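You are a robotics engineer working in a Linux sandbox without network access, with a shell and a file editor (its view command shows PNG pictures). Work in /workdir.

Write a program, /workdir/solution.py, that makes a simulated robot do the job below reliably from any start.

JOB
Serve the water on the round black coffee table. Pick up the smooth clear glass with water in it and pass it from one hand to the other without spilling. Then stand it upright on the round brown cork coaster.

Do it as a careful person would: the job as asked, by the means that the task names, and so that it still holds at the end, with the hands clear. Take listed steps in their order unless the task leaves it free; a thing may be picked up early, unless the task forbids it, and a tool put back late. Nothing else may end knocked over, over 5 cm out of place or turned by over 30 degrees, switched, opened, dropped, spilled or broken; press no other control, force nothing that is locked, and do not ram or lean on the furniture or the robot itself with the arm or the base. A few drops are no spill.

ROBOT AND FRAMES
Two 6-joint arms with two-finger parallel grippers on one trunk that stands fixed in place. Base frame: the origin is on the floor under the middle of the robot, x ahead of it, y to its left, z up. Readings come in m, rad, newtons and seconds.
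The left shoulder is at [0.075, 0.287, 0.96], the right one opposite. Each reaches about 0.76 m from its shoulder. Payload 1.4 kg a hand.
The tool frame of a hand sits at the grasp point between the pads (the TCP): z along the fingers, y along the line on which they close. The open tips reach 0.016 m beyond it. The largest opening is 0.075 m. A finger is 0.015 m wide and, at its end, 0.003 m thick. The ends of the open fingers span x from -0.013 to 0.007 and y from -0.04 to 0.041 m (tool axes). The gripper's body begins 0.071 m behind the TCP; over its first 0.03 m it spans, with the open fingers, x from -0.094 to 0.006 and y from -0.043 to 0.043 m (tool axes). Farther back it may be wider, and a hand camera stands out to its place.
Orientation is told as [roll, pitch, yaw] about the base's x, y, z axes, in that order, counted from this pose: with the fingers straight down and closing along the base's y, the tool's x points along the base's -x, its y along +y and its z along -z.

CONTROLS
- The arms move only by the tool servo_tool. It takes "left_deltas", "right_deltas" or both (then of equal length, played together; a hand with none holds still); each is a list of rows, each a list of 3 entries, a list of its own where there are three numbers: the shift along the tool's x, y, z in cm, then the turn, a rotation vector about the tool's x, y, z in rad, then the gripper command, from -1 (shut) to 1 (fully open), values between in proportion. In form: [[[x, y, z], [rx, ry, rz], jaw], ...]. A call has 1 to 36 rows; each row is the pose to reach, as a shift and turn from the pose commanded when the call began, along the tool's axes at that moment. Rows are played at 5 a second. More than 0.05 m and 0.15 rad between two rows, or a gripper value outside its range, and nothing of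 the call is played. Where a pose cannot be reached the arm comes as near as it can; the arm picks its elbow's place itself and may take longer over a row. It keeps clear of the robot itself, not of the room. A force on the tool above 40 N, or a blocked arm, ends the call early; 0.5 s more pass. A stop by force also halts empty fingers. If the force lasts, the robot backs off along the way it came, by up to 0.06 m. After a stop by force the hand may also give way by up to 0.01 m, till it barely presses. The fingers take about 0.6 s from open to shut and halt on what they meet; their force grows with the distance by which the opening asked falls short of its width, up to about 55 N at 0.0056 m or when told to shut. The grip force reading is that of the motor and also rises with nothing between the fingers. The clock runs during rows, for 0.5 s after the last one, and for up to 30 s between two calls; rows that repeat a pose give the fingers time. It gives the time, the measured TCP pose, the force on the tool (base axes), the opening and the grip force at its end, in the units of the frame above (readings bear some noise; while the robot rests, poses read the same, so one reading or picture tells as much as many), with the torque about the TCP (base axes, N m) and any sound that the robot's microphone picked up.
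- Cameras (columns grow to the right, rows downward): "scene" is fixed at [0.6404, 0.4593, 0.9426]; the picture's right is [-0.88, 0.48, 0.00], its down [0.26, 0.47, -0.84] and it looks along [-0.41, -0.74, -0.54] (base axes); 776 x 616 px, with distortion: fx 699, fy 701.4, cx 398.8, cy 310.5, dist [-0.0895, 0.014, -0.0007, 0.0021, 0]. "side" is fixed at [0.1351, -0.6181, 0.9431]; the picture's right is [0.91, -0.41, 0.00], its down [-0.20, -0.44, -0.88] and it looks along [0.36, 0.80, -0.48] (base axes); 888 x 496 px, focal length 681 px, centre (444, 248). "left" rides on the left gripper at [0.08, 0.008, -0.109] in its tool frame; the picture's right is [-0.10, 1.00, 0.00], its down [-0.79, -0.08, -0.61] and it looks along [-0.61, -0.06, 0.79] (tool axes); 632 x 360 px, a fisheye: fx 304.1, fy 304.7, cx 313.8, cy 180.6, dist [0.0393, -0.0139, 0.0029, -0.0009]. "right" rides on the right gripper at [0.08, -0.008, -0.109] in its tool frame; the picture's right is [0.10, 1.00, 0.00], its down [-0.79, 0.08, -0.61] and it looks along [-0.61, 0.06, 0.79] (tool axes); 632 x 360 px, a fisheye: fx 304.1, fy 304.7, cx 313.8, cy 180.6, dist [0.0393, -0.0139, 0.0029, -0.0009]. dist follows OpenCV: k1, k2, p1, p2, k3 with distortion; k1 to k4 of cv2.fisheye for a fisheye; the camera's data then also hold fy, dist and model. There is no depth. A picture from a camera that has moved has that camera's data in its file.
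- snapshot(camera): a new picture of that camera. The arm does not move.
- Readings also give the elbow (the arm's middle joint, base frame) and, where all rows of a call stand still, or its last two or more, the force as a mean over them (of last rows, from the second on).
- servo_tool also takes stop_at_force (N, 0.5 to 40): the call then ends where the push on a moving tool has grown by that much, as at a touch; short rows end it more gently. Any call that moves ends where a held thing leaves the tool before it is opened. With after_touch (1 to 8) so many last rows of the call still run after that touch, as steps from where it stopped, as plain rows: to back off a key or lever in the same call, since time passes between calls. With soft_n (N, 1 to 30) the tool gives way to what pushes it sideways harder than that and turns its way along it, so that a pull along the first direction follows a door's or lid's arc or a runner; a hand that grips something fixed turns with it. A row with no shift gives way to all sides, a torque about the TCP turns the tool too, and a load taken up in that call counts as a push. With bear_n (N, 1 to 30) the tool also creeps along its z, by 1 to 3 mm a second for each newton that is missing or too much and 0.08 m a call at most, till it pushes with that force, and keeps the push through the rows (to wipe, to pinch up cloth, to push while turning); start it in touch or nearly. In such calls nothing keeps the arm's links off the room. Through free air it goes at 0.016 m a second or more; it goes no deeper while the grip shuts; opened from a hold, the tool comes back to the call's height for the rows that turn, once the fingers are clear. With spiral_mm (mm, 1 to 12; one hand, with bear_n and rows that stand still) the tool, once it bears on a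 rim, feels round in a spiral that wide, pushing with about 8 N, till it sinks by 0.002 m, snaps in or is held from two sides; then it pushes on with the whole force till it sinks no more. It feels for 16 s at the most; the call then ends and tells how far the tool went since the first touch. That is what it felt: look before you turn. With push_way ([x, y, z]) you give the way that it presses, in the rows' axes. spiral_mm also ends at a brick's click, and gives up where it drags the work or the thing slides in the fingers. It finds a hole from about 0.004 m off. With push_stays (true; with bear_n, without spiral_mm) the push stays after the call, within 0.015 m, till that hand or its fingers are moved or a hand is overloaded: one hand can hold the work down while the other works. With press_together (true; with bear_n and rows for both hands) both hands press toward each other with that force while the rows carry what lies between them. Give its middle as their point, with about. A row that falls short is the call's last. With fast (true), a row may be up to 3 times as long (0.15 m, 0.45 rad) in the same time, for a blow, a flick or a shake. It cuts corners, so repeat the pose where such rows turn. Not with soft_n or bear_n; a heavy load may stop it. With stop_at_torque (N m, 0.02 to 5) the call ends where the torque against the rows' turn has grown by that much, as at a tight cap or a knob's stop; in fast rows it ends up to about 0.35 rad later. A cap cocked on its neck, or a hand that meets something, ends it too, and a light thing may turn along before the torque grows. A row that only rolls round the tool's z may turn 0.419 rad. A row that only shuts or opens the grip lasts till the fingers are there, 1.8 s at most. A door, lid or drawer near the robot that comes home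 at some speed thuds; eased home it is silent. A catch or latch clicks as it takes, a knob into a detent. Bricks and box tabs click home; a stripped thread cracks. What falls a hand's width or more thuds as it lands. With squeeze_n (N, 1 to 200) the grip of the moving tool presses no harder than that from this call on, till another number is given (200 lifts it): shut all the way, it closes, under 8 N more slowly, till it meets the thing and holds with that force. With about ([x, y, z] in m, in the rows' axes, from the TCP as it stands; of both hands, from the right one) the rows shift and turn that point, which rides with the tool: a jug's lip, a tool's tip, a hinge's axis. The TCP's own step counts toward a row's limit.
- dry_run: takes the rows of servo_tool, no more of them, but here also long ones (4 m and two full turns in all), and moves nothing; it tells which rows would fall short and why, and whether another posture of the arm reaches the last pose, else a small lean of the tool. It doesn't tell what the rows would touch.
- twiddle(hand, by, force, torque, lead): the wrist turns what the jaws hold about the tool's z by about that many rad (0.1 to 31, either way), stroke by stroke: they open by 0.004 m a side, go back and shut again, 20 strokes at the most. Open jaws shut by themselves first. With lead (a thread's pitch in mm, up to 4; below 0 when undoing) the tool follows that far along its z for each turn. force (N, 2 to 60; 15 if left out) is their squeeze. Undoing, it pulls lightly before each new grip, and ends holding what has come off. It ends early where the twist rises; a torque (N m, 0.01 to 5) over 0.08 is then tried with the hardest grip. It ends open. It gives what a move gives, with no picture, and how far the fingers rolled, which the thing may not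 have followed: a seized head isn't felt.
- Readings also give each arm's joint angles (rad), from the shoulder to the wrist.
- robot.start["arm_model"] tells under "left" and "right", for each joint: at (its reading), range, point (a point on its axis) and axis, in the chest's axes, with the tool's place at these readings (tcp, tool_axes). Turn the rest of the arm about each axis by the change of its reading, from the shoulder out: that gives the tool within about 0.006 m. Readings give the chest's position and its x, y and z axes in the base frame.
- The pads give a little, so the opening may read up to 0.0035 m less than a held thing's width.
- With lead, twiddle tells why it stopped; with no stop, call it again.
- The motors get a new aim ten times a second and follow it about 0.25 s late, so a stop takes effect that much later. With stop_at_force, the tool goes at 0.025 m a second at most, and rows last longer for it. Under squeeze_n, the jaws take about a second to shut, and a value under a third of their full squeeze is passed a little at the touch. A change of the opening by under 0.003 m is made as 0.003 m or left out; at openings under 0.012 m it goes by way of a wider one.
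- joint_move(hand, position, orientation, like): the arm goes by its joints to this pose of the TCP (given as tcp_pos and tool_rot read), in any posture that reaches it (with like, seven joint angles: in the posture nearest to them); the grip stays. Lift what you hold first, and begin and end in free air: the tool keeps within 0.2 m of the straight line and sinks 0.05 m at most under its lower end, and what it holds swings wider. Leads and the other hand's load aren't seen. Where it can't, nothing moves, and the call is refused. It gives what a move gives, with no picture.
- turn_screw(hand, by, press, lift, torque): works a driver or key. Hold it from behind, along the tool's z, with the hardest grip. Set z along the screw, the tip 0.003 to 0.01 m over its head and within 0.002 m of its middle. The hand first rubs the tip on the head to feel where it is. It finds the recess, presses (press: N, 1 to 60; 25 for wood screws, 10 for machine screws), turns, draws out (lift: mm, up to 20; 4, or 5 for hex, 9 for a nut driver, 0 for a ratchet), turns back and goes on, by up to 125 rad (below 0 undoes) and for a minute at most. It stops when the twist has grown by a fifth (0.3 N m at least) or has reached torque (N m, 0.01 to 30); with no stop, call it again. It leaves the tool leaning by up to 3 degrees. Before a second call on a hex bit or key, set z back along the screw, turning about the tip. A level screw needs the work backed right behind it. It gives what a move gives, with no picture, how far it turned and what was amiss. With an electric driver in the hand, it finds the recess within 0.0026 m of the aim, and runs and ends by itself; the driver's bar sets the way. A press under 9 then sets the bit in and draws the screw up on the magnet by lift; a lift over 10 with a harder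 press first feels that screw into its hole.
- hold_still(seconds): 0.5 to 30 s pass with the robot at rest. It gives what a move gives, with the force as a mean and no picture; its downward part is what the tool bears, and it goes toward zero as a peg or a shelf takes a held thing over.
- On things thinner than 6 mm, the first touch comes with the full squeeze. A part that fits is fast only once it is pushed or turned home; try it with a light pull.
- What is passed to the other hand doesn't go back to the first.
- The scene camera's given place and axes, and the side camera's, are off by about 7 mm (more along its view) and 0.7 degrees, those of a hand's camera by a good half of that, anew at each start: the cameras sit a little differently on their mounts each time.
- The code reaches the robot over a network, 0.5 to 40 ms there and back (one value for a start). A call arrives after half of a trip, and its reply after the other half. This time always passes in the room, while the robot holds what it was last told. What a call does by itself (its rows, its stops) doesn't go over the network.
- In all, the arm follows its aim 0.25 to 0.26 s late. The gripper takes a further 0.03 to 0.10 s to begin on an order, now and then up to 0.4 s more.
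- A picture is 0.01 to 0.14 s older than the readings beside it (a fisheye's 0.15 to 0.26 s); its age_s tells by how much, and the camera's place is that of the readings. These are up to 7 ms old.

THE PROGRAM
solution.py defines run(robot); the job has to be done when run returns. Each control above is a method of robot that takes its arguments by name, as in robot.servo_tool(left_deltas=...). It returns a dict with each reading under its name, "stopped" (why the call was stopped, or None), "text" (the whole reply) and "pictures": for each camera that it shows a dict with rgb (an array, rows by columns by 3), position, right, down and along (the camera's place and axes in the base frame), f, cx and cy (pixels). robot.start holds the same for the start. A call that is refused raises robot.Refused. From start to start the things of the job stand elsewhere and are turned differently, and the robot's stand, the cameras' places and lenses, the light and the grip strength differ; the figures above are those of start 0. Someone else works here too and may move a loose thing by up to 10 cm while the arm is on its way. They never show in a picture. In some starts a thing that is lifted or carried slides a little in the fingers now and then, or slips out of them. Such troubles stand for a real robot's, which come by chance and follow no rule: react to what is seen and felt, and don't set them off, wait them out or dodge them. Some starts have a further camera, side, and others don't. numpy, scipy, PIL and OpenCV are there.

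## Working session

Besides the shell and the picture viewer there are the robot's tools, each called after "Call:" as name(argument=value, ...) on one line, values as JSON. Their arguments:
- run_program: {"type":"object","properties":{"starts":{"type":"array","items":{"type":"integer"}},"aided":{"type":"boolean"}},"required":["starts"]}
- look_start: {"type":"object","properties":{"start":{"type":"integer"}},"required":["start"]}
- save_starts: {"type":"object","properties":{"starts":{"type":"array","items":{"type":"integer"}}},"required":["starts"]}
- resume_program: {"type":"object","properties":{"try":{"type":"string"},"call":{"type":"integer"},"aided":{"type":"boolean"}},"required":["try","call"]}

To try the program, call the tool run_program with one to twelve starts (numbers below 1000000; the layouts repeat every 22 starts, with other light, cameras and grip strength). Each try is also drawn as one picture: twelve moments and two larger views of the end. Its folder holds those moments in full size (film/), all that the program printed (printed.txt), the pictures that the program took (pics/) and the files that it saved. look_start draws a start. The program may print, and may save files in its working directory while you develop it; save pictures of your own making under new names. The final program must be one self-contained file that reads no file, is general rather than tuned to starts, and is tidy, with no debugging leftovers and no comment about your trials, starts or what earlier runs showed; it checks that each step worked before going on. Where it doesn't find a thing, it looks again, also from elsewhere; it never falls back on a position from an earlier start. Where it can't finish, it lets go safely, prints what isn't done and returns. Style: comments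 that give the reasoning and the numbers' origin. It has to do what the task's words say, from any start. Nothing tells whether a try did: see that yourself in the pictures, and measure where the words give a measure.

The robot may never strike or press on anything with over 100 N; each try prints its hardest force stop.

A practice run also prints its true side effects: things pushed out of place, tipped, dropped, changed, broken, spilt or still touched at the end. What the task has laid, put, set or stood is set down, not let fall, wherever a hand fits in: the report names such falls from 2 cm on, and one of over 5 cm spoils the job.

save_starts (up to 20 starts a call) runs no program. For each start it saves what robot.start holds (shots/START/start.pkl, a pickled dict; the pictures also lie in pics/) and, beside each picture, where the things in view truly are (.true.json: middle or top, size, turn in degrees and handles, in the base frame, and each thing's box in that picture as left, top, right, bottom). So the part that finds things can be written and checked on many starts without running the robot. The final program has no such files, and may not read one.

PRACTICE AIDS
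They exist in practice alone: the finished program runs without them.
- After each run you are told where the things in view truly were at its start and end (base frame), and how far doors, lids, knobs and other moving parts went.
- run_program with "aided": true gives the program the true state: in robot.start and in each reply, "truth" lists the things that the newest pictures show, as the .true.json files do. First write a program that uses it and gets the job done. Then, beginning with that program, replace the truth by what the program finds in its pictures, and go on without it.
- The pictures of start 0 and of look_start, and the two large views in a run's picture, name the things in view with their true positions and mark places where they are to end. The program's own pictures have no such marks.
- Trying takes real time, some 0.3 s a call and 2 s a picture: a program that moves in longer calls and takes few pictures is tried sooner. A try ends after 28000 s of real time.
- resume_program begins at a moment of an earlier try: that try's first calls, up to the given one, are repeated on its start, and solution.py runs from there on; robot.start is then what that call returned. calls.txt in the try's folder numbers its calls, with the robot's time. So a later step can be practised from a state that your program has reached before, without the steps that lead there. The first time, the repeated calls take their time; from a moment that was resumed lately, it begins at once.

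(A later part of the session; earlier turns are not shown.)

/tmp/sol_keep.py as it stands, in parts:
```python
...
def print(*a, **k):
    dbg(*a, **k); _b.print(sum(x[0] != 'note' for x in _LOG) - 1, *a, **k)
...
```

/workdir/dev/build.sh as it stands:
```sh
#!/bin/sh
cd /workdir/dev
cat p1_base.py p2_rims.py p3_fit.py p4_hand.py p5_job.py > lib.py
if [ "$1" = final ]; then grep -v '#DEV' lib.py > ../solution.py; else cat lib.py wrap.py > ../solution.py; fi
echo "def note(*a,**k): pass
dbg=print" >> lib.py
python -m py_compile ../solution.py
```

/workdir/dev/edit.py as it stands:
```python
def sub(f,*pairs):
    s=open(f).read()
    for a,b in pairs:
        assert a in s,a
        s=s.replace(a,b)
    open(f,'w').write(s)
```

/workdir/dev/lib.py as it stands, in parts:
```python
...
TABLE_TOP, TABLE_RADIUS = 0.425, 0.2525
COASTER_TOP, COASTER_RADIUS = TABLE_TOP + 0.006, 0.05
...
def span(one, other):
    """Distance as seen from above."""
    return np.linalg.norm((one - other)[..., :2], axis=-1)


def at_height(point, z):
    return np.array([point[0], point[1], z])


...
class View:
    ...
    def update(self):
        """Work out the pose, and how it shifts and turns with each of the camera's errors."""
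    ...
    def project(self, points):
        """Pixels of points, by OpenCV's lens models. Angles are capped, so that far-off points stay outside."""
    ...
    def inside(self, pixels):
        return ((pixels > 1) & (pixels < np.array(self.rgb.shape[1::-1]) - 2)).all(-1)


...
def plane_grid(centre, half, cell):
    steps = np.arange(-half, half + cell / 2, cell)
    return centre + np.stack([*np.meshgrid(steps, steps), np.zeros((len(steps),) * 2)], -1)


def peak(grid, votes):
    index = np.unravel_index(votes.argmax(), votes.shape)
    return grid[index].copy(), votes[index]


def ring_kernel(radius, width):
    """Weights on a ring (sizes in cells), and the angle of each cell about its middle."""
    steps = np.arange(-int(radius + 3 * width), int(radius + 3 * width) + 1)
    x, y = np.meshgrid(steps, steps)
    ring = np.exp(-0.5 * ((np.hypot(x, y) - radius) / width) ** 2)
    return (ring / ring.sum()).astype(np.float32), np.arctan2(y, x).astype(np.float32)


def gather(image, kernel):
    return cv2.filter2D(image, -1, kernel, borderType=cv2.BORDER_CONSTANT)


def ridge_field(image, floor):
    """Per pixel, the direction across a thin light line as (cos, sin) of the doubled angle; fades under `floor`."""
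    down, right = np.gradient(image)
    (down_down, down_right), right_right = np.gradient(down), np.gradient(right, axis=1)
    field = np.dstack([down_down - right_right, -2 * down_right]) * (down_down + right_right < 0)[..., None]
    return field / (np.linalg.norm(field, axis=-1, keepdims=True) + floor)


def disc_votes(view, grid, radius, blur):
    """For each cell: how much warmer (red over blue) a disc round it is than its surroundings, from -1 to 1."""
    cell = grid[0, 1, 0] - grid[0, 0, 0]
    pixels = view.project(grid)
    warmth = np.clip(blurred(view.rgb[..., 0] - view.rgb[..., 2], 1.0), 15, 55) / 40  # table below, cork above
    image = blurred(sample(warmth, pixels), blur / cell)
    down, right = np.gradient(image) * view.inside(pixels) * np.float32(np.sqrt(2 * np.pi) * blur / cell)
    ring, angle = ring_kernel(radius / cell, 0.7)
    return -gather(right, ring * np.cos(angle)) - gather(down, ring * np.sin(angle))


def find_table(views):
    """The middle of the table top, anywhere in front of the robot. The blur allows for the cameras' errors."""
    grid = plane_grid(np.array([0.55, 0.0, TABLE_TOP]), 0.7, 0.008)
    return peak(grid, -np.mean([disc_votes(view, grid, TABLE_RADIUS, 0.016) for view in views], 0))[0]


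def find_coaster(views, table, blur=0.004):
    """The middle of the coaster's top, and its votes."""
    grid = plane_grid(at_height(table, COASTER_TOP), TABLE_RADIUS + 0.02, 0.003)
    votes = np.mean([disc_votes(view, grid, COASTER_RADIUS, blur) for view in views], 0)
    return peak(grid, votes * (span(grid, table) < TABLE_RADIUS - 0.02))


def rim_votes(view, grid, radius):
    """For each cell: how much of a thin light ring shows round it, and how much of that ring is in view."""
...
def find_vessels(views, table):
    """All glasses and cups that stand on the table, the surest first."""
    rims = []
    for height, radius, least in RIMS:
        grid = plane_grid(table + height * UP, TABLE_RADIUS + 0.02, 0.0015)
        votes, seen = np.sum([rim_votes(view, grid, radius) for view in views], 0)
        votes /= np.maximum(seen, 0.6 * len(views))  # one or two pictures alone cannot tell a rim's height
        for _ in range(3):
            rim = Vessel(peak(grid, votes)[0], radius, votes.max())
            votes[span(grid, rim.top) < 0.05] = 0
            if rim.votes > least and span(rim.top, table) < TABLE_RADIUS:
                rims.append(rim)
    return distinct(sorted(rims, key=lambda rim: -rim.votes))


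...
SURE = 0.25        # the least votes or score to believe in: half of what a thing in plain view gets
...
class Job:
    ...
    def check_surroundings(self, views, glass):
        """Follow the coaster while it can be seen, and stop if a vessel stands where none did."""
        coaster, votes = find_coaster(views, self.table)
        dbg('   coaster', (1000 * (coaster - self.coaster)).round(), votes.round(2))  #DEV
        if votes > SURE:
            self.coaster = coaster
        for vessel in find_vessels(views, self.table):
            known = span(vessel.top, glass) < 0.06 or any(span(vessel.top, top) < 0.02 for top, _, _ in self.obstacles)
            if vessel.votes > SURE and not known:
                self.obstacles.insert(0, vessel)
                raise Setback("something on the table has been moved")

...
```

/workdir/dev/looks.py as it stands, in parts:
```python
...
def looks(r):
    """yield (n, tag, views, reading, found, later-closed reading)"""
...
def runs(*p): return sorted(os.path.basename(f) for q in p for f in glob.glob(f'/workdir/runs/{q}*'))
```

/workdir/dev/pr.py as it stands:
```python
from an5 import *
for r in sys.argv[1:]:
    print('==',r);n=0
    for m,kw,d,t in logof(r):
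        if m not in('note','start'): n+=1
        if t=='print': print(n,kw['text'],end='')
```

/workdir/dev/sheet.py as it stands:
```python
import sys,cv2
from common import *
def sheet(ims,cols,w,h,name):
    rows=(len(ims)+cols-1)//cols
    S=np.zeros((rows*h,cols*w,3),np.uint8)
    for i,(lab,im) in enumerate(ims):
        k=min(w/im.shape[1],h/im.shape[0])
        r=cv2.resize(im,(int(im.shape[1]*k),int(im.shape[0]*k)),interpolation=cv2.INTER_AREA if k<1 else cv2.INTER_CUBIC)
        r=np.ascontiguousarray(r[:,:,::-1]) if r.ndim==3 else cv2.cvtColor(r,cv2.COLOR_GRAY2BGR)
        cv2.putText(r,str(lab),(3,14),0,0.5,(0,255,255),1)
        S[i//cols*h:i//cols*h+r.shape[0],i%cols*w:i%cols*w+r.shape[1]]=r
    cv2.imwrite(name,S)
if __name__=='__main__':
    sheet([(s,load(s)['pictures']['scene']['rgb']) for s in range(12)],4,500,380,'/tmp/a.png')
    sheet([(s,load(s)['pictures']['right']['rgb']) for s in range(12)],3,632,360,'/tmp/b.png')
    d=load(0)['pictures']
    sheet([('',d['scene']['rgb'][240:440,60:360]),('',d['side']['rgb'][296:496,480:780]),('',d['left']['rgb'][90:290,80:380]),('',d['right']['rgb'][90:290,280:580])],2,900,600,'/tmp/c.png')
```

```bash
cd /workdir/dev; python pr.py 018_start211 018_start227 018_start228 018_start233 | cut -c1-260
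```

```text
== 018_start211
18 coaster [0.364 0.247 0.431] 0.36
18 [(0.0347, [0.396, 0.122, 0.543], 0.61), (0.0315, [0.622, 0.155, 0.503], 0.5), (0.0445, [0.537, 0.032, 0.547], 0.41), (0.0315, [0.489, 0.296, 0.503], 0.4), (0.0445, [0.627, 0.259, 0.547], 0.15)]
18 standing [-0.5 -0.7  0.5] [-0.3 -0.3] 0.61
18 pick right 75.0 0.71 70.0
24 standing [-1.9  0.7 -2.4] [-0.5 -0.1] 0.45
24    coaster [0. 0. 0.] 0.26
32 standing [3.3 1.5 3.5] [-0.7  0. ] 0.39
32 sideways -0.5
46 watch right [0.9 1.5 1.7] [2.4 0.5 0. ] 0.39 gap 42
46    coaster [0. 0. 0.] 0.33
46 pass [-0.16, 0.35, 0.08, -0.15] [0.393 0.163 0.431] 75.0 25.0
52 watch right [-0.1 -0.1 -0.4] [-1.5 -0.3  0. ] 0.37 gap 46
52    coaster [-3.  0.  0.] 0.3
63 watch right [-0.4  1.7  0.1] [-0.1 -0.   0. ] 0.37 gap 39
63    coaster [6. 0. 0.] 0.2
71 watch right [ 2.6  1.7 -0.2] [ 0.1 -5.  -0. ] 0.33 gap 40
71    coaster [6. 0. 0.] 0.24
81 watch left [-1.4  1.4  1.4] [5.5 0.5 0. ] 0.47 gap 40
81    coaster [3. 0. 0.] 0.34
87 watch left [-0.8  1.3  1.4] [5.8 0.9 0. ] 0.49 gap 38
87    coaster [0. 0. 0.] 0.36
93 watch left [-0.8  1.3  1.2] [5.8 0.8 0. ] 0.44 gap 39
93    coaster [0. 0. 0.] 0.45
100 sunk [1.2 0.6 0.7]
121 coaster [0.364 0.244 0.431] 0.24
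121 Setback: the coaster was not found.
139 coaster [0.365 0.245 0.431] 0.27
139 [(0.0315, [0.623, 0.155, 0.503], 0.46), (0.0347, [0.366, 0.246, 0.549], 0.41), (0.0445, [0.537, 0.033, 0.547], 0.4), (0.0315, [0.491, 0.297, 0.503], 0.35), (0.0445, [0.627, 0.26, 0.547], 0.16)]
139 standing [-0.7  0.1  0.2] [0.4 0. ] 0.37
139 Done: the glass was passed from hand to hand and stands on the coaster.
== 018_start227
18 coaster [0.489 0.041 0.431] 0.64
18 [(0.0315, [0.659, 0.131, 0.503], 0.47), (0.0347, [0.564, -0.146, 0.543], 0.46), (0.0315, [0.792, -0.011, 0.503], 0.46), (0.0445, [0.707, -0.136, 0.547], 0.29)]
18 standing [-0.6  0.  -0.6] [ 0.3 -0.1] 0.63
18 pick right 45.0 0.84 70.0
24 standing [-1.5 -1.1 -0.3] [0.3 0.4] 0.47
24    coaster [3. 3. 0.] 0.17
32 standing [ 0.6 -0.1  0.5] [0.6 1.2] 0.49
32 sideways -1.9
46 watch right [ 0.2 -0.9 -1.4] [-1.2 -1.5  0. ] 0.37 gap 40
46    coaster [3. 3. 0.] 0.26
46 pass [0.99, 0.24, -0.98, 0.07] [0.492 0.044 0.431] 60.0 25.0
52 watch right [-1.6 -1.3 -1.9] [-1.7  0.6 -0. ] 0.37 gap 42
52    coaster [ 0. -3.  0.] 0.29
58 watch right [ 0.9 -1.5 -1.2] [-1.4  0.6 -0. ] 0.4 gap 44
58    coaster [-3.  0.  0.] 0.37
58 Setback: something on the table has been moved.
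65 sunk [1.8 0.8 0.6]
86 coaster [0.489 0.041 0.431] 0.53
86 [(0.0347, [0.527, -0.043, 0.543], 0.44), (0.0315, [0.659, 0.13, 0.503], 0.38), (0.0315, [0.794, -0.013, 0.503], 0.3), (0.0445, [0.708, -0.136, 0.547], 0.27), (0.0445, [0.798, 0.089, 0.547], 0.19)]
86 standing [ 0.1  1.1 -0.8] [-0.4 -0.2] 0.63
86 pick right 55.0 0.77 70.0
92 standing [-0.2 -0.2  0.1] [0.5 0.6] 0.47
92    coaster [ 0. -3.  0.] 0.38
100 standing [ 1.4 -3.2  0.6] [ 1.5 -2. ] 0.42
100 sideways -0.2
114 watch right [ 0.9 -1.6 -1. ] [-1.3 -0.7  0. ] 0.38 gap 43
114    coaster [0. 3. 0.] 0.34
114 pass [0.99, 0.23, -0.9, 0.07] [0.489 0.041 0.431] 60.0 25.0
120 watch right [ 2.4 -0.6 -1.1] [-0.4 -0.2  0. ] 0.39 gap 44
120    coaster [0. 0. 0.] 0.38
126 watch right [ 2.4 -0.3 -2.9] [-0.1 -0.9  0. ] 0.42 gap 43
126    coaster [0. 0. 0.] 0.34
137 watch right [ 2.1  3.6 -1.9] [ 1.  -1.8 -0. ] 0.31 gap 38
137    coaster [0. 0. 0.] 0.26
145 watch right [ 2.6  3.4 -1.8] [ 0.9 -5.3 -0. ] 0.3 gap 39
145    coaster [ 0. -3.  0.] 0.28
155 watch left [-0.3  0.8  2. ] [5.3 0.1 0. ] 0.47 gap 40
155    coaster [0. 0. 0.] 0.38
161 watch left [0.6 0.3 1.5] [5.6 0.3 0. ] 0.49 gap 42
161    coaster [0. 0. 0.] 0.4
168 sunk [ 1.3 -1.2 -0.3]
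189 coaster [0.492 0.041 0.431] 0.42
189 [(0.0347, [0.492, 0.04, 0.549], 0.37), (0.0315, [0.66, 0.13, 0.503], 0.35), (0.0445, [0.705, -0.136, 0.547], 0.21), (0.0445, [0.798, 0.091, 0.547], 0.16)]
189 standing [ 1.1 -0.5 -0.4] [-0.3  0.4] 0.52
189 Done: the glass was passed from hand to hand and stands on the coaster.
== 018_start228
18 coaster [0.513 0.055 0.431] 0.58
18 [(0.0347, [0.453, -0.118, 0.543], 0.55), (0.0315, [0.577, 0.151, 0.503], 0.52), (0.0315, [0.711, 0.008, 0.503], 0.49), (0.0445, [0.625, -0.115, 0.547], 0.41), (0.0445, [0.712, 0.112, 0.547], 0.18)]
18 standing [ 0.1  0.2 -0.7] [ 0.4 -0.3] 0.56
18 pick right 60.0 0.96 70.0
24 standing [-0.1  0.9  1.7] [1.2 0. ] 0.46
24    coaster [ 3. -3.  0.] 0.31
32 standing [ 0.6 -2.3  1.6] [-0.2  0.9] 0.48
32 sideways -0.6
46 watch right [-0.1  0.5  2.1] [0.6 1.  0. ] 0.39 gap 41
46    coaster [0. 0. 0.] 0.25
46 pass [0.85, 0.29, -1.69, 0.08] [0.516 0.052 0.431] 25.0 25.0
52 watch right [-2.6 -0.7  0.6] [-2.   1.1 -0. ] 0.34 gap 42
52    coaster [-3.  6.  0.] 0.37
58 watch right [-3.6  1.3  0.3] [1.5 1.5 0. ] 0.33 gap 41
58    coaster [0. 0. 0.] 0.4
64 watch right [-4.5 -0.7  0. ] [-1.6  1.1 -0. ] 0.33 gap 43
64    coaster [0. 0. 0.] 0.33
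75 watch right [ 0.1 -0.   3.9] [-0.2 -1.4  0. ] 0.32 gap 42
75    coaster [ 0. -6.  0.] 0.21
83 watch right [4.2 1.1 3.6] [ 1.6 -5.6 -0.1] 0.31 gap 43
83    coaster [ 3. -6.  0.] 0.23
93 watch left [ 0.   0.4 -1.7] [5.8 1.6 0.1] 0.36 gap 41
93    coaster [ 0. -9.  0.] 0.31
99 watch left [ 0.4  0.3 -2. ] [5.8 1.4 0.1] 0.36 gap 41
99    coaster [0. 0. 0.] 0.32
106 sunk [ 1.  -2.   3.9]
127 coaster [0.513 0.058 0.431] 0.24
127 Setback: the coaster was not found.
145 coaster [0.513 0.055 0.431] 0.42
145 [(0.0347, [0.51, 0.052, 0.549], 0.51), (0.0315, [0.578, 0.151, 0.503], 0.46), (0.0315, [0.711, 0.008, 0.503], 0.45), (0.0445, [0.626, -0.116, 0.547], 0.41), (0.0445, [0.711, 0.11, 0.547], 0.18)]
145 standing [ 0.2 -0.4 -0.6] [-0.2  0.4] 0.61
145 Done: the glass was passed from hand to hand and stands on the coaster.
== 018_start233
18 coaster [0.364 0.245 0.431] 0.37
18 [(0.0347, [0.394, 0.12, 0.543], 0.56), (0.0315, [0.622, 0.153, 0.503], 0.47), (0.0315, [0.49, 0.296, 0.503], 0.41), (0.0445, [0.537, 0.03, 0.547], 0.39), (0.0445, [0.619, 0.257, 0.547], 0.15)]
18 standing [ 0.7  0.2 -0.3] [-0.   0.3] 0.61
18 pick right 75.0 0.69 70.0
24 standing [ 0.4  0.7 -1.1] [0.6 0. ] 0.46
24    coaster [0. 0. 0.] 0.29
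32 standing [ 0.2 -0.2 -0.1] [ 0.9 -0.4] 0.43
32 sideways -2.5
46 watch right [ 0.1  4.4 -2.9] [-0.6 -0.5  0. ] 0.38 gap 41
46    coaster [0. 0. 0.] 0.29
46 pass [-0.17, 0.34, 0.08, -0.1] [0.394 0.161 0.431] 80.0 25.0
52 watch right [ 7.5  4.2 -0.1] [-0.5 -3.4  0. ] 0.39 gap 51
52    coaster [0. 0. 0.] 0.37
63 watch right [ 8.9 -1.1  4.4] [-1.1 -3.   0. ] 0.33 gap 47
63    coaster [0. 0. 0.] 0.25
71 watch right [11.3 -0.7  5.7] [-1.2 -4.7  0.1] 0.29 gap 48
71    coaster [0. 0. 0.] 0.29
81 watch left [ 1.7 -0.1 -1.9] [6.3 0.5 0. ] 0.42 gap 43
81    coaster [0. 0. 0.] 0.38
87 watch left [ 1.4  0.5 -1.8] [6.7 1.1 0.1] 0.45 gap 40
87    coaster [0. 0. 0.] 0.39
93 watch left [ 2.8 -0.5 -2.4] [6.5 0.6 0. ] 0.47 gap 39
93    coaster [0. 0. 0.] 0.45
100 sunk [-2.3 -1.8 -0.7]
121 coaster [0.364 0.242 0.431] 0.23
121 Setback: the coaster was not found.
139 coaster [0.365 0.244 0.431] 0.28
139 [(0.0315, [0.623, 0.154, 0.503], 0.43), (0.0347, [0.36, 0.245, 0.549], 0.35), (0.0445, [0.536, 0.032, 0.547], 0.33), (0.0315, [0.491, 0.298, 0.503], 0.32), (0.0347, [0.618, 0.25, 0.543], 0.19)]
139 standing [ 0.9 -0.8 -0.4] [ 0.6 -0.8] 0.35
139 Done: the glass was passed from hand to hand and stands on the coaster.
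```

```bash
cd /workdir/dev; for r in $(ls ../runs | grep -E '^01[68]'); do echo $r $(python pr.py $r | grep -E '^[0-9]+ coaster' | awk '{print $NF}' | tr '\n' ' '); done; cat an5.py | head -60; cat shows3.py
```

```text
016_start203 0.63 0.58 0.6 0.38
016_start210 0.62 0.44
016_start211 0.36 0.35 0.28 0.28 0.28
016_start212 0.63 0.36
016_start213 0.51 0.36
016_start214 0.65 0.37
016_start215 0.62 0.42
016_start216 0.59 0.43
016_start217 0.61 0.31
016_start218 0.57 0.41
016_start219 0.62 0.3
016_start220 0.59 0.43
018_start211 0.36 0.24 0.27
018_start221 0.51 0.31
018_start222 0.61 0.41
018_start223 0.61 0.54 0.43
018_start224 0.6 0.42
018_start225 0.59 0.39
018_start226 0.64 0.44 0.39
018_start227 0.64 0.53 0.42
018_start228 0.58 0.24 0.42
018_start229 0.54 0.34 0.36
018_start230 0.56 0.42
018_start233 0.37 0.23 0.28
import sys
from sheet import *;from lib import *
np.set_printoptions(formatter={'float':'{:4.0f}'.format},linewidth=220)
def logof(r): return pickle.load(open(f'/workdir/runs/{r}/log.pkl','rb'))
def tr(d,n='clear'): return ([x for x in d.get('truth',[]) if n in x['name']]+[None])[0]
if __name__=='__main__':
    r=sys.argv[1];lo,hi=(map(int,sys.argv[2:4])) if len(sys.argv)>2 else (0,9999)
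    L=logof(r);off=None;n=0
    for m,kw,d,t in L:
        if m not in('note','start'): n+=1
        if m in('servo_tool','hold_still'): last=d;tag='>'.join(x for x in t.split('>') if x not in('play','stay','run','attempt','<module>','main'))
        if m=='note' and t=='print' and lo<=n<=hi: print('      ##',kw['text'].strip())
        if m=='note' and t=='found': off=at_height(kw['C']-(tr(last,'coaster') or dict(centre=kw['C']))['centre'],0)
        if m=='note' and t=='state' and off is not None and 'survey' not in tag and lo<=n<=hi:
            g=tr(last) or dict(centre=np.zeros(3),tilt=-1);out='%3d %5.1f %22s'%(n,last['clock'],tag[-22:])
            for s in ('right','left'):
                K=Linkage(L[0][2],s,kw[s]['err'][6:]);p,R,_=K.forward(read_joints(last,s));h=bearing(R[:,1])-np.pi/2;rel=1000*(g['centre']+off-p)@turn(h*UP)
                if np.linalg.norm(rel)<130 or kw[s]['hold']: out+=' |%s %s ln %4.1f rl %4.1f w %4.1f e %s'%(s[0],rel,np.degrees(np.arccos(-R[2,2])),np.degrees(R[2,1]),1000*last[s+'_gripper_width'],1000*(p-K.forward(kw[s]['aim'])[0])@turn(h*UP))
            print(out,'t',g['tilt'],'gap %.0f'%(1000*g['centre'][2]-484),last['stopped'] or '')
from an5 import *
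r=sys.argv[1];L=logof(r);n=0;ims=[];lo,hi=map(int,sys.argv[2:4]);st=L[0][2];cams={c:Camera(st,c) for c in st['pictures']}
for m,kw,d,t in L:
    if m not in('note','start'): n+=1
    if m in('servo_tool','hold_still'): last=d
    if m=='note' and t=='state': S=kw
    if m=='snapshot' and lo<=n<=hi:
        c=kw['camera'];im=bright(d['pictures'][c]['rgb'],.6)
        if c not in SIDES:
            p=min((read_pose(last,s)[0] for s in SIDES),key=lambda p:p[2]);u=project(d['pictures'][c],p+.02*UP).astype(int)+400
            im=np.pad(im,((400,400),(400,400),(0,0)))[u[1]-150:u[1]+150,u[0]-200:u[0]+200]
        else: im=im[:,76:556]
        if im.size: ims.append((f'{n} {c}',im))
k=1 if len(ims)>8 else 1.0
sheet(ims,len(cams),480,360,'/tmp/a.png')
```

```bash
cd /workdir/dev; cat looks.py; cat t_moved.py | head -50; cat an8.py; python an8.py 018
```

```text
from an5 import *
def looks(r):
    """yield (n, tag, views, reading, found, later-closed reading)"""
    L=logof(r);st=L[0][2];n=0;found=None;out=[]
    for i,(m,kw,d,t) in enumerate(L):
        if m not in('note','start'): n+=1
        if m in('servo_tool','hold_still'): last=d;tag=t
        if t=='found': found=kw
        if t=='look':
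            cams={c:Camera(st,c) for c in st['pictures']}
            for c in cams: cams[c].error[:]=kw['errs'][c]
            closed=next((x[2] for x in L[i:] if 'close_on>set_jaw' in x[3]),None)
            out.append(dict(n=n,tag=tag,views=[],reading=last,found=found,closed=closed,truth=[],start=st))
        if m=='snapshot': out[-1]['views'].append(View(cams[kw['camera']],d['pictures'][kw['camera']],last));out[-1]['truth']+=d.get('truth',[])
    return out
def runs(*p): return sorted(os.path.basename(f) for q in p for f in glob.glob(f'/workdir/runs/{q}*'))
from t_plan import *
from multiprocessing import Pool
def parts(hand,st,foot,h,obs):
    o=[]
    for shift in (0.0,*st.way_out):
        tcp,tool=st.pose(foot,np.array([h]),shift)
        q,room=hand.linkage.inverse(tcp,tool,hand.linkage.home);wrist=hand.linkage.chain(q)[3][3]
        beam=np.hypot(np.maximum(wrist[:,0]-.1,0),np.maximum(np.abs(wrist[:,2]-.87)-.06,0))-.09
        o.append([room[0],beam[0],clearance(tcp[:,None]+HAND_BALLS[:,:3]@tool.mT,HAND_BALLS[:,3],obs)[0]])
    return np.min(o,0).round(3)
def f(s):
    rng=np.random.default_rng(s);j=job(s);T=j.table;f0=j.foot;out=[];n=0
    while n<16:
        foot=f0+(n>0)*rng.uniform(.04,.1)*level(rng.uniform(0,6.3))
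        if n and(span(foot,T)>.205 or span(foot,j.coaster)<.095 or any(span(foot,t)<r+.052 for t,r in j.obstacles)): continue
        n+=1;res=[]
        for hand in (j.giver,j.receiver):
            g,h,m=j.choose(hand,SIDE_GRIPS,foot);res.append((m,ln(g),np.degrees(h),parts(hand,g,foot,h,j.obstacles)))
        out.append((s,n,foot[:2].round(2),res))
    return out
if __name__=='__main__':
    with Pool(2) as p: O=sum(p.map(f,range(22)),[])
    for s,n,foot,res in O:
        if res[0][3][0]<0.0 or res[0][3][1]<0.01 or res[0][3][2]<0.012: print(s,n,foot,*['| m %.2f ln %.0f h %.0f %s'%r for r in res])
    print(len(O))
# did anything move without the robot? prints every jump of a thing's true place
from an5 import *
import os
for r in sorted(os.listdir('../runs')):
    if not any(r.startswith(a) for a in sys.argv[1:]) or not os.path.exists(f'../runs/{r}/log.pkl'): continue
    L=logof(r);seen={};n=0;held=False
    for m,kw,d,t in L:
        if m not in('note','start'): n+=1
        if 'close_on' in t: held=True
        for x in d.get('truth',[]):
            c=np.array(x['centre']);old=seen.setdefault(x['name'],[])
            if len(old)<(2 if 'cup' in x['name'] else 1):
                if all(np.linalg.norm(c-o)>.003 for o in old): old.append(c)
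            elif all(np.linalg.norm(c-o)>.003 for o in old) and not(held and 'clear' in x['name']):
                print(r,n,t[-30:],x['name'],1000*old[-1],1000*c);old.append(c)
```

```bash
cd /workdir/dev; cat > t_coast.py <<'E'
from looks import *
from multiprocessing import Pool
np.set_printoptions(formatter={'float':'{:5.2f}'.format})
def dv(view, grid, radius, blur):
    cell = grid[0, 1, 0] - grid[0, 0, 0]
    pixels = view.project(grid)
    ring, angle = ring_kernel(radius / cell, 0.7)
    return disc_votes(view,grid,radius,blur), gather(view.inside(pixels).astype(np.float32),ring)
def f(r):
    Ls=looks(r);T=next(l['found'] for l in Ls if l['found']);out=[]
    cams={v.camera.name:v.camera for v in Ls[-4]['views']}
    groups=[];k=0
    for l in Ls:
        if 'survey' in l['tag']:
            if k%4==0: groups.append(['S',l['n'],[]])
            k+=1;groups[-1][2]+=l['views']
            if not l['found']:
                for v in l['views']: v.camera=cams[v.camera.name];v.update()
        else: groups.append(['w',l['n'],l['views']])
    grid=plane_grid(at_height(T['T'],COASTER_TOP),TABLE_RADIUS+.02,.003);on=span(grid,T['T'])<TABLE_RADIUS-.02
    for kind,n,views in groups:
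        v,s=np.sum([dv(x,grid,COASTER_RADIUS,.004) for x in views],0)
        a=v/len(views)*on;b=v/np.maximum(s,.6*len(views))*on;d=span(grid,T['C'])
        out.append((r,kind,n,a[d<.012].max(),a[d>.03].max(),b[d<.012].max(),b[d>.03].max(),span(peak(grid,b)[0],T['C'])))
    return out
if __name__=='__main__':
    with Pool(2) as p: O=sum(p.map(f,[r for r in runs('016','018') if r!='016_start211']),[])
    for o in O:
        if o[1]=='S': print(o[:3],np.array(o[3:7]),round(o[7]*1000))
    for k in 'Sw':
        A=np.array([o[3:] for o in O if o[1]==k]);print(k,len(A));print(np.percentile(A*[1,1,1,1,1000],[0,5,25,50,75,95,100],axis=0))
E
time python t_coast.py
```

```text
('016_start203', 'S', 2) [ 0.61  0.09  0.66  0.10] 0
('016_start203', 'S', 51) [ 0.58  0.10  0.64  0.11] 0
('016_start203', 'S', 100) [ 0.60  0.10  0.65  0.10] 0
('016_start203', 'S', 203) [ 0.38  0.07  0.44  0.09] 0
('016_start210', 'S', 2) [ 0.61  0.10  0.64  0.10] 0
('016_start210', 'S', 111) [ 0.44  0.06  0.45  0.06] 3
('016_start212', 'S', 2) [ 0.62  0.09  0.67  0.10] 0
('016_start212', 'S', 111) [ 0.36  0.07  0.39  0.08] 0
('016_start213', 'S', 2) [ 0.49  0.08  0.56  0.09] 0
('016_start213', 'S', 111) [ 0.36  0.07  0.39  0.08] 0
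('016_start214', 'S', 2) [ 0.63  0.10  0.65  0.10] 0
('016_start214', 'S', 111) [ 0.37  0.06  0.38  0.07] 4
('016_start215', 'S', 2) [ 0.61  0.10  0.61  0.10] 0
('016_start215', 'S', 111) [ 0.42  0.06  0.42  0.07] 0
('016_start216', 'S', 2) [ 0.58  0.09  0.60  0.10] 0
('016_start216', 'S', 123) [ 0.43  0.07  0.43  0.10] 0
('016_start217', 'S', 2) [ 0.59  0.10  0.65  0.11] 0
('016_start217', 'S', 111) [ 0.31  0.08  0.33  0.09] 3
('016_start218', 'S', 2) [ 0.57  0.10  0.62  0.11] 0
('016_start218', 'S', 111) [ 0.41  0.06  0.47  0.08] 0
('016_start219', 'S', 2) [ 0.61  0.09  0.69  0.10] 0
('016_start219', 'S', 117) [ 0.30  0.07  0.34  0.07] 0
('016_start220', 'S', 2) [ 0.58  0.10  0.60  0.10] 0
('016_start220', 'S', 117) [ 0.43  0.08  0.43  0.09] 3
('018_start211', 'S', 2) [ 0.15  0.16  0.22  0.22] 46
('018_start211', 'S', 105) [ 0.24  0.10  0.35  0.10] 3
('018_start211', 'S', 123) [ 0.09  0.11  0.13  0.14] 45
('018_start221', 'S', 2) [ 0.50  0.10  0.52  0.10] 0
('018_start221', 'S', 105) [ 0.31  0.08  0.32  0.08] 0
('018_start222', 'S', 2) [ 0.59  0.08  0.67  0.09] 0
('018_start222', 'S', 117) [ 0.41  0.07  0.45  0.07] 0
('018_start223', 'S', 2) [ 0.60  0.10  0.66  0.10] 0
('018_start223', 'S', 58) [ 0.54  0.10  0.60  0.11] 0
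('018_start223', 'S', 167) [ 0.43  0.08  0.46  0.10] 0
('018_start224', 'S', 2) [ 0.58  0.09  0.63  0.11] 0
('018_start224', 'S', 111) [ 0.42  0.09  0.42  0.12] 0
('018_start225', 'S', 2) [ 0.58  0.09  0.63  0.10] 0
('018_start225', 'S', 117) [ 0.39  0.05  0.43  0.07] 3
('018_start226', 'S', 2) [ 0.63  0.10  0.65  0.10] 0
('018_start226', 'S', 51) [ 0.44  0.10  0.46  0.11] 0
('018_start226', 'S', 154) [ 0.39  0.04  0.40  0.04] 0
('018_start227', 'S', 2) [ 0.62  0.10  0.65  0.10] 0
('018_start227', 'S', 70) [ 0.53  0.11  0.56  0.12] 0
('018_start227', 'S', 173) [ 0.42  0.09  0.43  0.09] 3
('018_start228', 'S', 2) [ 0.21  0.28  0.22  0.30] 26
('018_start228', 'S', 111) [ 0.24  0.05  0.26  0.06] 3
('018_start228', 'S', 129) [ 0.12  0.19  0.12  0.19] 25
('018_start229', 'S', 2) [ 0.52  0.10  0.55  0.11] 0
('018_start229', 'S', 70) [ 0.34  0.08  0.37  0.09] 4
('018_start229', 'S', 173) [ 0.36  0.06  0.38  0.08] 3
('018_start230', 'S', 2) [ 0.56  0.10  0.61  0.12] 0
('018_start230', 'S', 111) [ 0.42  0.08  0.44  0.11] 0
('018_start233', 'S', 2) [ 0.16  0.18  0.24  0.25] 36
('018_start233', 'S', 105) [ 0.23  0.05  0.33  0.06] 3
('018_start233', 'S', 123) [ 0.10  0.09  0.15  0.12] 6
S 55
[[ 0.09  0.04  0.12  0.04  0.00]
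 [ 0.14  0.05  0.20  0.06  0.00]
 [ 0.36  0.07  0.38  0.08  0.00]
 [ 0.43  0.09  0.45  0.10  0.00]
 [ 0.58  0.10  0.62  0.11  3.00]
 [ 0.62  0.16  0.67  0.20 28.82]
 [ 0.63  0.28  0.69  0.30 45.89]]
w 251
[[ 0.17  0.04  0.28  0.07  0.00]
 [ 0.24  0.06  0.35  0.08  0.00]
 [ 0.31  0.07  0.43  0.10  0.00]
 [ 0.39  0.08  0.49  0.11  0.00]
 [ 0.44  0.10  0.55  0.13  3.00]
 [ 0.49  0.12  0.65  0.15  4.24]
 [ 0.56  0.15  0.73  0.19  6.00]]
real	0m15.587s
user	0m25.031s
sys	0m3.876s
```

```bash
cd /workdir/dev; python - <<'E'
from edit import sub
sub('p2_rims.py',
('''def ridge_field(image, floor):''','''def pooled(ballots):
    """The mean votes of the pictures that have a place in view. One or two alone cannot tell a circle's height."""
    votes, seen = np.sum(ballots, 0)
    return votes / np.maximum(seen, 0.6 * len(ballots))


def ridge_field(image, floor):'''),
('''    """For each cell: how much warmer (red over blue) a disc round it is than its surroundings, from -1 to 1."""
    cell = grid[0, 1, 0] - grid[0, 0, 0]
    pixels = view.project(grid)
''','''    """For each cell: how much warmer (red over blue) a disc round it is than outside, and how much is in view."""
    cell = grid[0, 1, 0] - grid[0, 0, 0]
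    pixels = view.project(grid)
    seen = view.inside(pixels).astype(np.float32)
'''),
('''np.gradient(image) * view.inside(pixels) * np.float32''','''np.gradient(image) * seen * np.float32'''),
('''gather(down, ring * np.sin(angle))
''','''gather(down, ring * np.sin(angle)), gather(seen, ring)
'''),
('''TABLE_RADIUS, 0.016) for view''','''TABLE_RADIUS, 0.016)[0] for view'''),
('''    votes = np.mean([disc_votes(view, grid, COASTER_RADIUS, blur) for view in views], 0)
''','''    votes = pooled([disc_votes(view, grid, COASTER_RADIUS, blur) for view in views])
'''),
('''        votes, seen = np.sum([rim_votes(view, grid, radius) for view in views], 0)
        votes /= np.maximum(seen, 0.6 * len(views))  # one or two pictures alone cannot tell a rim's height
''','''        votes = pooled([rim_votes(view, grid, radius) for view in views])
'''))
sub('p5_job.py',
('''        """Follow the coaster while it can be seen, and stop if a vessel stands where none did."""''',
 '''        """Follow the coaster while it can be seen, and stop if a vessel stands near the glass where none did."""'''),
('''            known = span(vessel.top, glass) < 0.06 or any(span(vessel.top, top) < 0.02 for top, _, _ in self.obstacles)
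            if vessel.votes > SURE and not known:
''','''            near = 0.06 < span(vessel.top, glass) < 0.25  # not the glass itself, and within a hand's length of it
            if near and vessel.votes > SURE and all(span(vessel.top, top) > 0.02 for top, _, _ in self.obstacles):
'''))
E
./build.sh; grep -v '#DEV' lib.py | awk 'length>120'; python pr.py 018_start223 018_start226 018_start229 | grep -v '   coaster' | cut -c1-200
```

```text
== 018_start223
18 coaster [0.433 0.054 0.431] 0.61
18 [(0.0315, [0.718, -0.022, 0.503], 0.53), (0.0315, [0.588, 0.122, 0.503], 0.51), (0.0347, [0.48, -0.129, 0.543], 0.48), (0.0445, [0.63, -0.144, 0.547], 0.36), (0.0445, [0.724, 0.081, 0.547], 0.16)]
18 standing [ 0.2  1.2 -0.9] [0.  0.2] 0.62
18 pick right 60.0 0.96 70.0
24 standing [ 0.8 -0.2 -0.2] [ 0.3 -0.2] 0.54
32 standing [-0.2 -0.2  1.5] [ 0.3 -0.4] 0.6
32 sideways 0.2
46 watch right [ -6.5  -0.5 -32.3] [-4.6 -1.8  0.1] 0.45 gap 8
46 Setback: the glass has slid in the right hand.
53 sunk [-0.9  1.6  0.7]
74 coaster [0.433 0.054 0.431] 0.54
74 [(0.0315, [0.588, 0.122, 0.503], 0.42), (0.0347, [0.475, -0.13, 0.543], 0.4), (0.0315, [0.718, -0.022, 0.503], 0.33), (0.0445, [0.631, -0.145, 0.547], 0.29), (0.0445, [0.726, 0.08, 0.547], 0.19)]
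74 standing [ 1.1  0.2 -0.7] [-0.1  0.1] 0.54
74 pick right 60.0 0.96 70.0
80 standing [ 0.1 -0.1 -0.4] [ 0.5 -0.1] 0.56
88 standing [ 0.1 -0.2  1.2] [ 0.3 -0. ] 0.61
88 sideways 0.2
102 watch right [ 5.3 -1.  -0.6] [-0.9 -0.8  0. ] 0.48 gap 39
102 pass [0.74, 0.26, 0.1, 0.07] [0.436 0.057 0.431] 70.0 25.0
108 watch right [ 3.9 -1.7 -3. ] [-1.  -0.9  0. ] 0.51 gap 37
114 watch right [ 3.1 -3.  -3.2] [-0.5 -0.9  0. ] 0.49 gap 38
120 watch right [ 2.9 -2.7 -5.2] [-0.5 -1.7  0. ] 0.48 gap 40
131 watch right [ 2.4 -0.1 -1.2] [ 0.2 -1.  -0. ] 0.39 gap 41
139 watch right [ 4.1  0.1 -2.7] [ 0.7 -5.7 -0. ] 0.34 gap 41
149 watch left [ 1.8  1.3 -0.4] [6.1 0.4 0. ] 0.41 gap 41
155 watch left [ 1.9  0.7 -0.6] [6.  0.1 0. ] 0.45 gap 39
162 sunk [-0.7  1.6  1.3]
183 coaster [0.433 0.051 0.431] 0.43
183 [(0.0315, [0.588, 0.122, 0.503], 0.44), (0.0347, [0.438, 0.057, 0.549], 0.42), (0.0315, [0.718, -0.024, 0.503], 0.38), (0.0445, [0.631, -0.145, 0.547], 0.34), (0.0445, [0.724, 0.081, 0.547], 0.17)
183 standing [-0.6 -0.8 -0.1] [-0.   0.8] 0.56
183 Done: the glass was passed from hand to hand and stands on the coaster.
== 018_start226
18 coaster [ 0.48  -0.01   0.431] 0.64
18 [(0.0347, [0.45, -0.199, 0.543], 0.52), (0.0315, [0.603, 0.03, 0.503], 0.5), (0.0315, [0.735, -0.114, 0.503], 0.47), (0.0445, [0.646, -0.235, 0.547], 0.41), (0.0445, [0.738, -0.01, 0.547], 0.26)]
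18 standing [ 0.5 -1.2 -0.9] [-0.2 -0.2] 0.56
18 pick right 55.0 0.69 70.0
24 standing [-0.8 -1.9  0. ] [ 0.2 -0.9] 0.44
32 standing [-1.3  1.3  1.8] [-0.9  0.5] 0.45
32 sideways 0.3
46 watch right [ 1.8 -1.2  1.9] [ 0.3 -0.6 -0. ] 0.41 gap 43
46 pass [0.88, 0.07, -1.82, 0.07] [ 0.48  -0.01   0.431] 65.0 25.0
47 Setback: stopped in row 15 (right hand): the held thing left the tool; the commanded pose is now the measured one.
67 coaster [ 0.48  -0.01   0.431] 0.44
67 [(0.0315, [0.604, 0.033, 0.503], 0.36), (0.0347, [0.505, -0.112, 0.543], 0.34), (0.0445, [0.646, -0.235, 0.547], 0.31), (0.0315, [0.735, -0.114, 0.503], 0.26), (0.0445, [0.738, -0.012, 0.547], 0.2)
67 standing [ 1.4 -0.1 -1. ] [-0.4  0.1] 0.48
67 pick right 60.0 0.96 70.0
73 standing [ 0.2 -1.5 -1.9] [ 0.4 -0.2] 0.49
81 standing [-1.2  1.5  1.6] [-0.3  0.7] 0.56
81 sideways 0.5
95 watch right [-1.2 -0.6 -0.4] [-0.   0.7 -0. ] 0.46 gap 41
95 pass [0.88, 0.07, -1.82, 0.07] [ 0.48  -0.01   0.431] 65.0 25.0
101 watch right [-0.8 -1.2 -0.5] [-0.5 -0.   0. ] 0.51 gap 45
107 watch right [-0.  -1.6 -0.6] [-0.3 -0.4  0. ] 0.53 gap 45
118 watch right [-0.7 -0.5 -1.7] [-0.3 -0.4  0. ] 0.47 gap 36
126 watch right [ 0.1 -0.3 -0.6] [-0.6 -5.   0. ] 0.35 gap 37
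136 watch left [0.4 1.7 2.7] [ 6.  -0.4 -0. ] 0.43 gap 37
142 watch left [-0.   1.6  3. ] [ 5.7 -0.4 -0. ] 0.45 gap 36
149 sunk [ 1.1 -2.8  1.5]
170 coaster [ 0.48  -0.01   0.431] 0.39
170 [(0.0315, [0.604, 0.032, 0.503], 0.43), (0.0347, [0.484, -0.01, 0.549], 0.37), (0.0445, [0.646, -0.235, 0.547], 0.31), (0.0315, [0.736, -0.114, 0.503], 0.31), (0.0445, [0.738, -0.01, 0.547], 0.22)
170 standing [ 0.5 -1.  -0.9] [-0.4 -0. ] 0.55
170 Done: the glass was passed from hand to hand and stands on the coaster.
== 018_start229
18 coaster [0.524 0.029 0.431] 0.54
18 [(0.0315, [0.644, 0.074, 0.503], 0.48), (0.0347, [0.469, -0.089, 0.543], 0.47), (0.0315, [0.779, -0.067, 0.503], 0.43), (0.0445, [0.697, -0.19, 0.547], 0.3), (0.0445, [0.781, 0.035, 0.547], 0.19)]
18 standing [-0.2  0.7  0.2] [-0.3  0.5] 0.61
18 pick right 60.0 0.97 70.0
24 standing [-0.3 -1.2  0.1] [ 0.2 -0.4] 0.51
32 standing [-0.2 -0.2  0.9] [-0.3  0. ] 0.5
32 sideways -6.5
46 watch right [ 1.8  7.3 -1.5] [-0.2  0.4 -0. ] 0.43 gap 39
46 pass [0.99, 0.28, -2.41, 0.09] [0.524 0.029 0.431] 55.0 25.0
52 watch right [ 2.5  6.6 -1.9] [-0.2  0.1 -0. ] 0.46 gap 42
58 watch right [ -2.5   6.2 -39.6] [-2.6 -5.7  0.1] 0.44 gap 10
58 Setback: the glass has slid in the right hand.
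65 sunk [ 0.8 -2.9 -1.1]
86 coaster [0.521 0.032 0.431] 0.34
86 [(0.0315, [0.643, 0.074, 0.503], 0.29), (0.0347, [0.484, -0.053, 0.543], 0.28), (0.0445, [0.694, -0.185, 0.547], 0.15)]
86 standing [-0.4 -0.2 -0.6] [ 0.3 -0.4] 0.4
86 pick right 75.0 0.94 70.0
92 standing [ 0.1 -0.6 -0.3] [ 0.3 -0.1] 0.51
100 standing [ 0.2 -0.2 -0.5] [-0.1 -0.2] 0.56
100 sideways -8.9
114 watch right [ 4.3 12.6  0.4] [ 0.4 -0.3 -0. ] 0.44 gap 40
114 pass [0.98, 0.28, -2.41, 0.09] [0.524 0.029 0.431] 60.0 25.0
120 watch right [1.  8.8 0.3] [ 0.3 -0.1 -0. ] 0.48 gap 43
126 watch right [-1.6  7.3 -0.2] [-0.4  0.5 -0. ] 0.47 gap 44
137 watch right [-2.9  6.3 -0.5] [-0.5  0.3 -0. ] 0.39 gap 37
145 watch right [-1.9  6.9 -2.1] [ 0.6 -5.6 -0. ] 0.31 gap 37
155 watch left [-0.7  1.8  4.2] [5.6 0.7 0. ] 0.44 gap 39
161 watch left [-0.7  1.7  4.1] [5.8 0.4 0. ] 0.48 gap 37
168 sunk [-0.5 -2.7  1. ]
189 coaster [0.521 0.029 0.431] 0.36
189 [(0.0347, [0.526, 0.031, 0.549], 0.26), (0.0315, [0.643, 0.073, 0.503], 0.25), (0.0445, [0.706, -0.187, 0.547], 0.16)]
189 standing [ 1.5 -1.1 -0.1] [-0.4 -0.2] 0.37
189 Done: the glass was passed from hand to hand and stands on the coaster.
```

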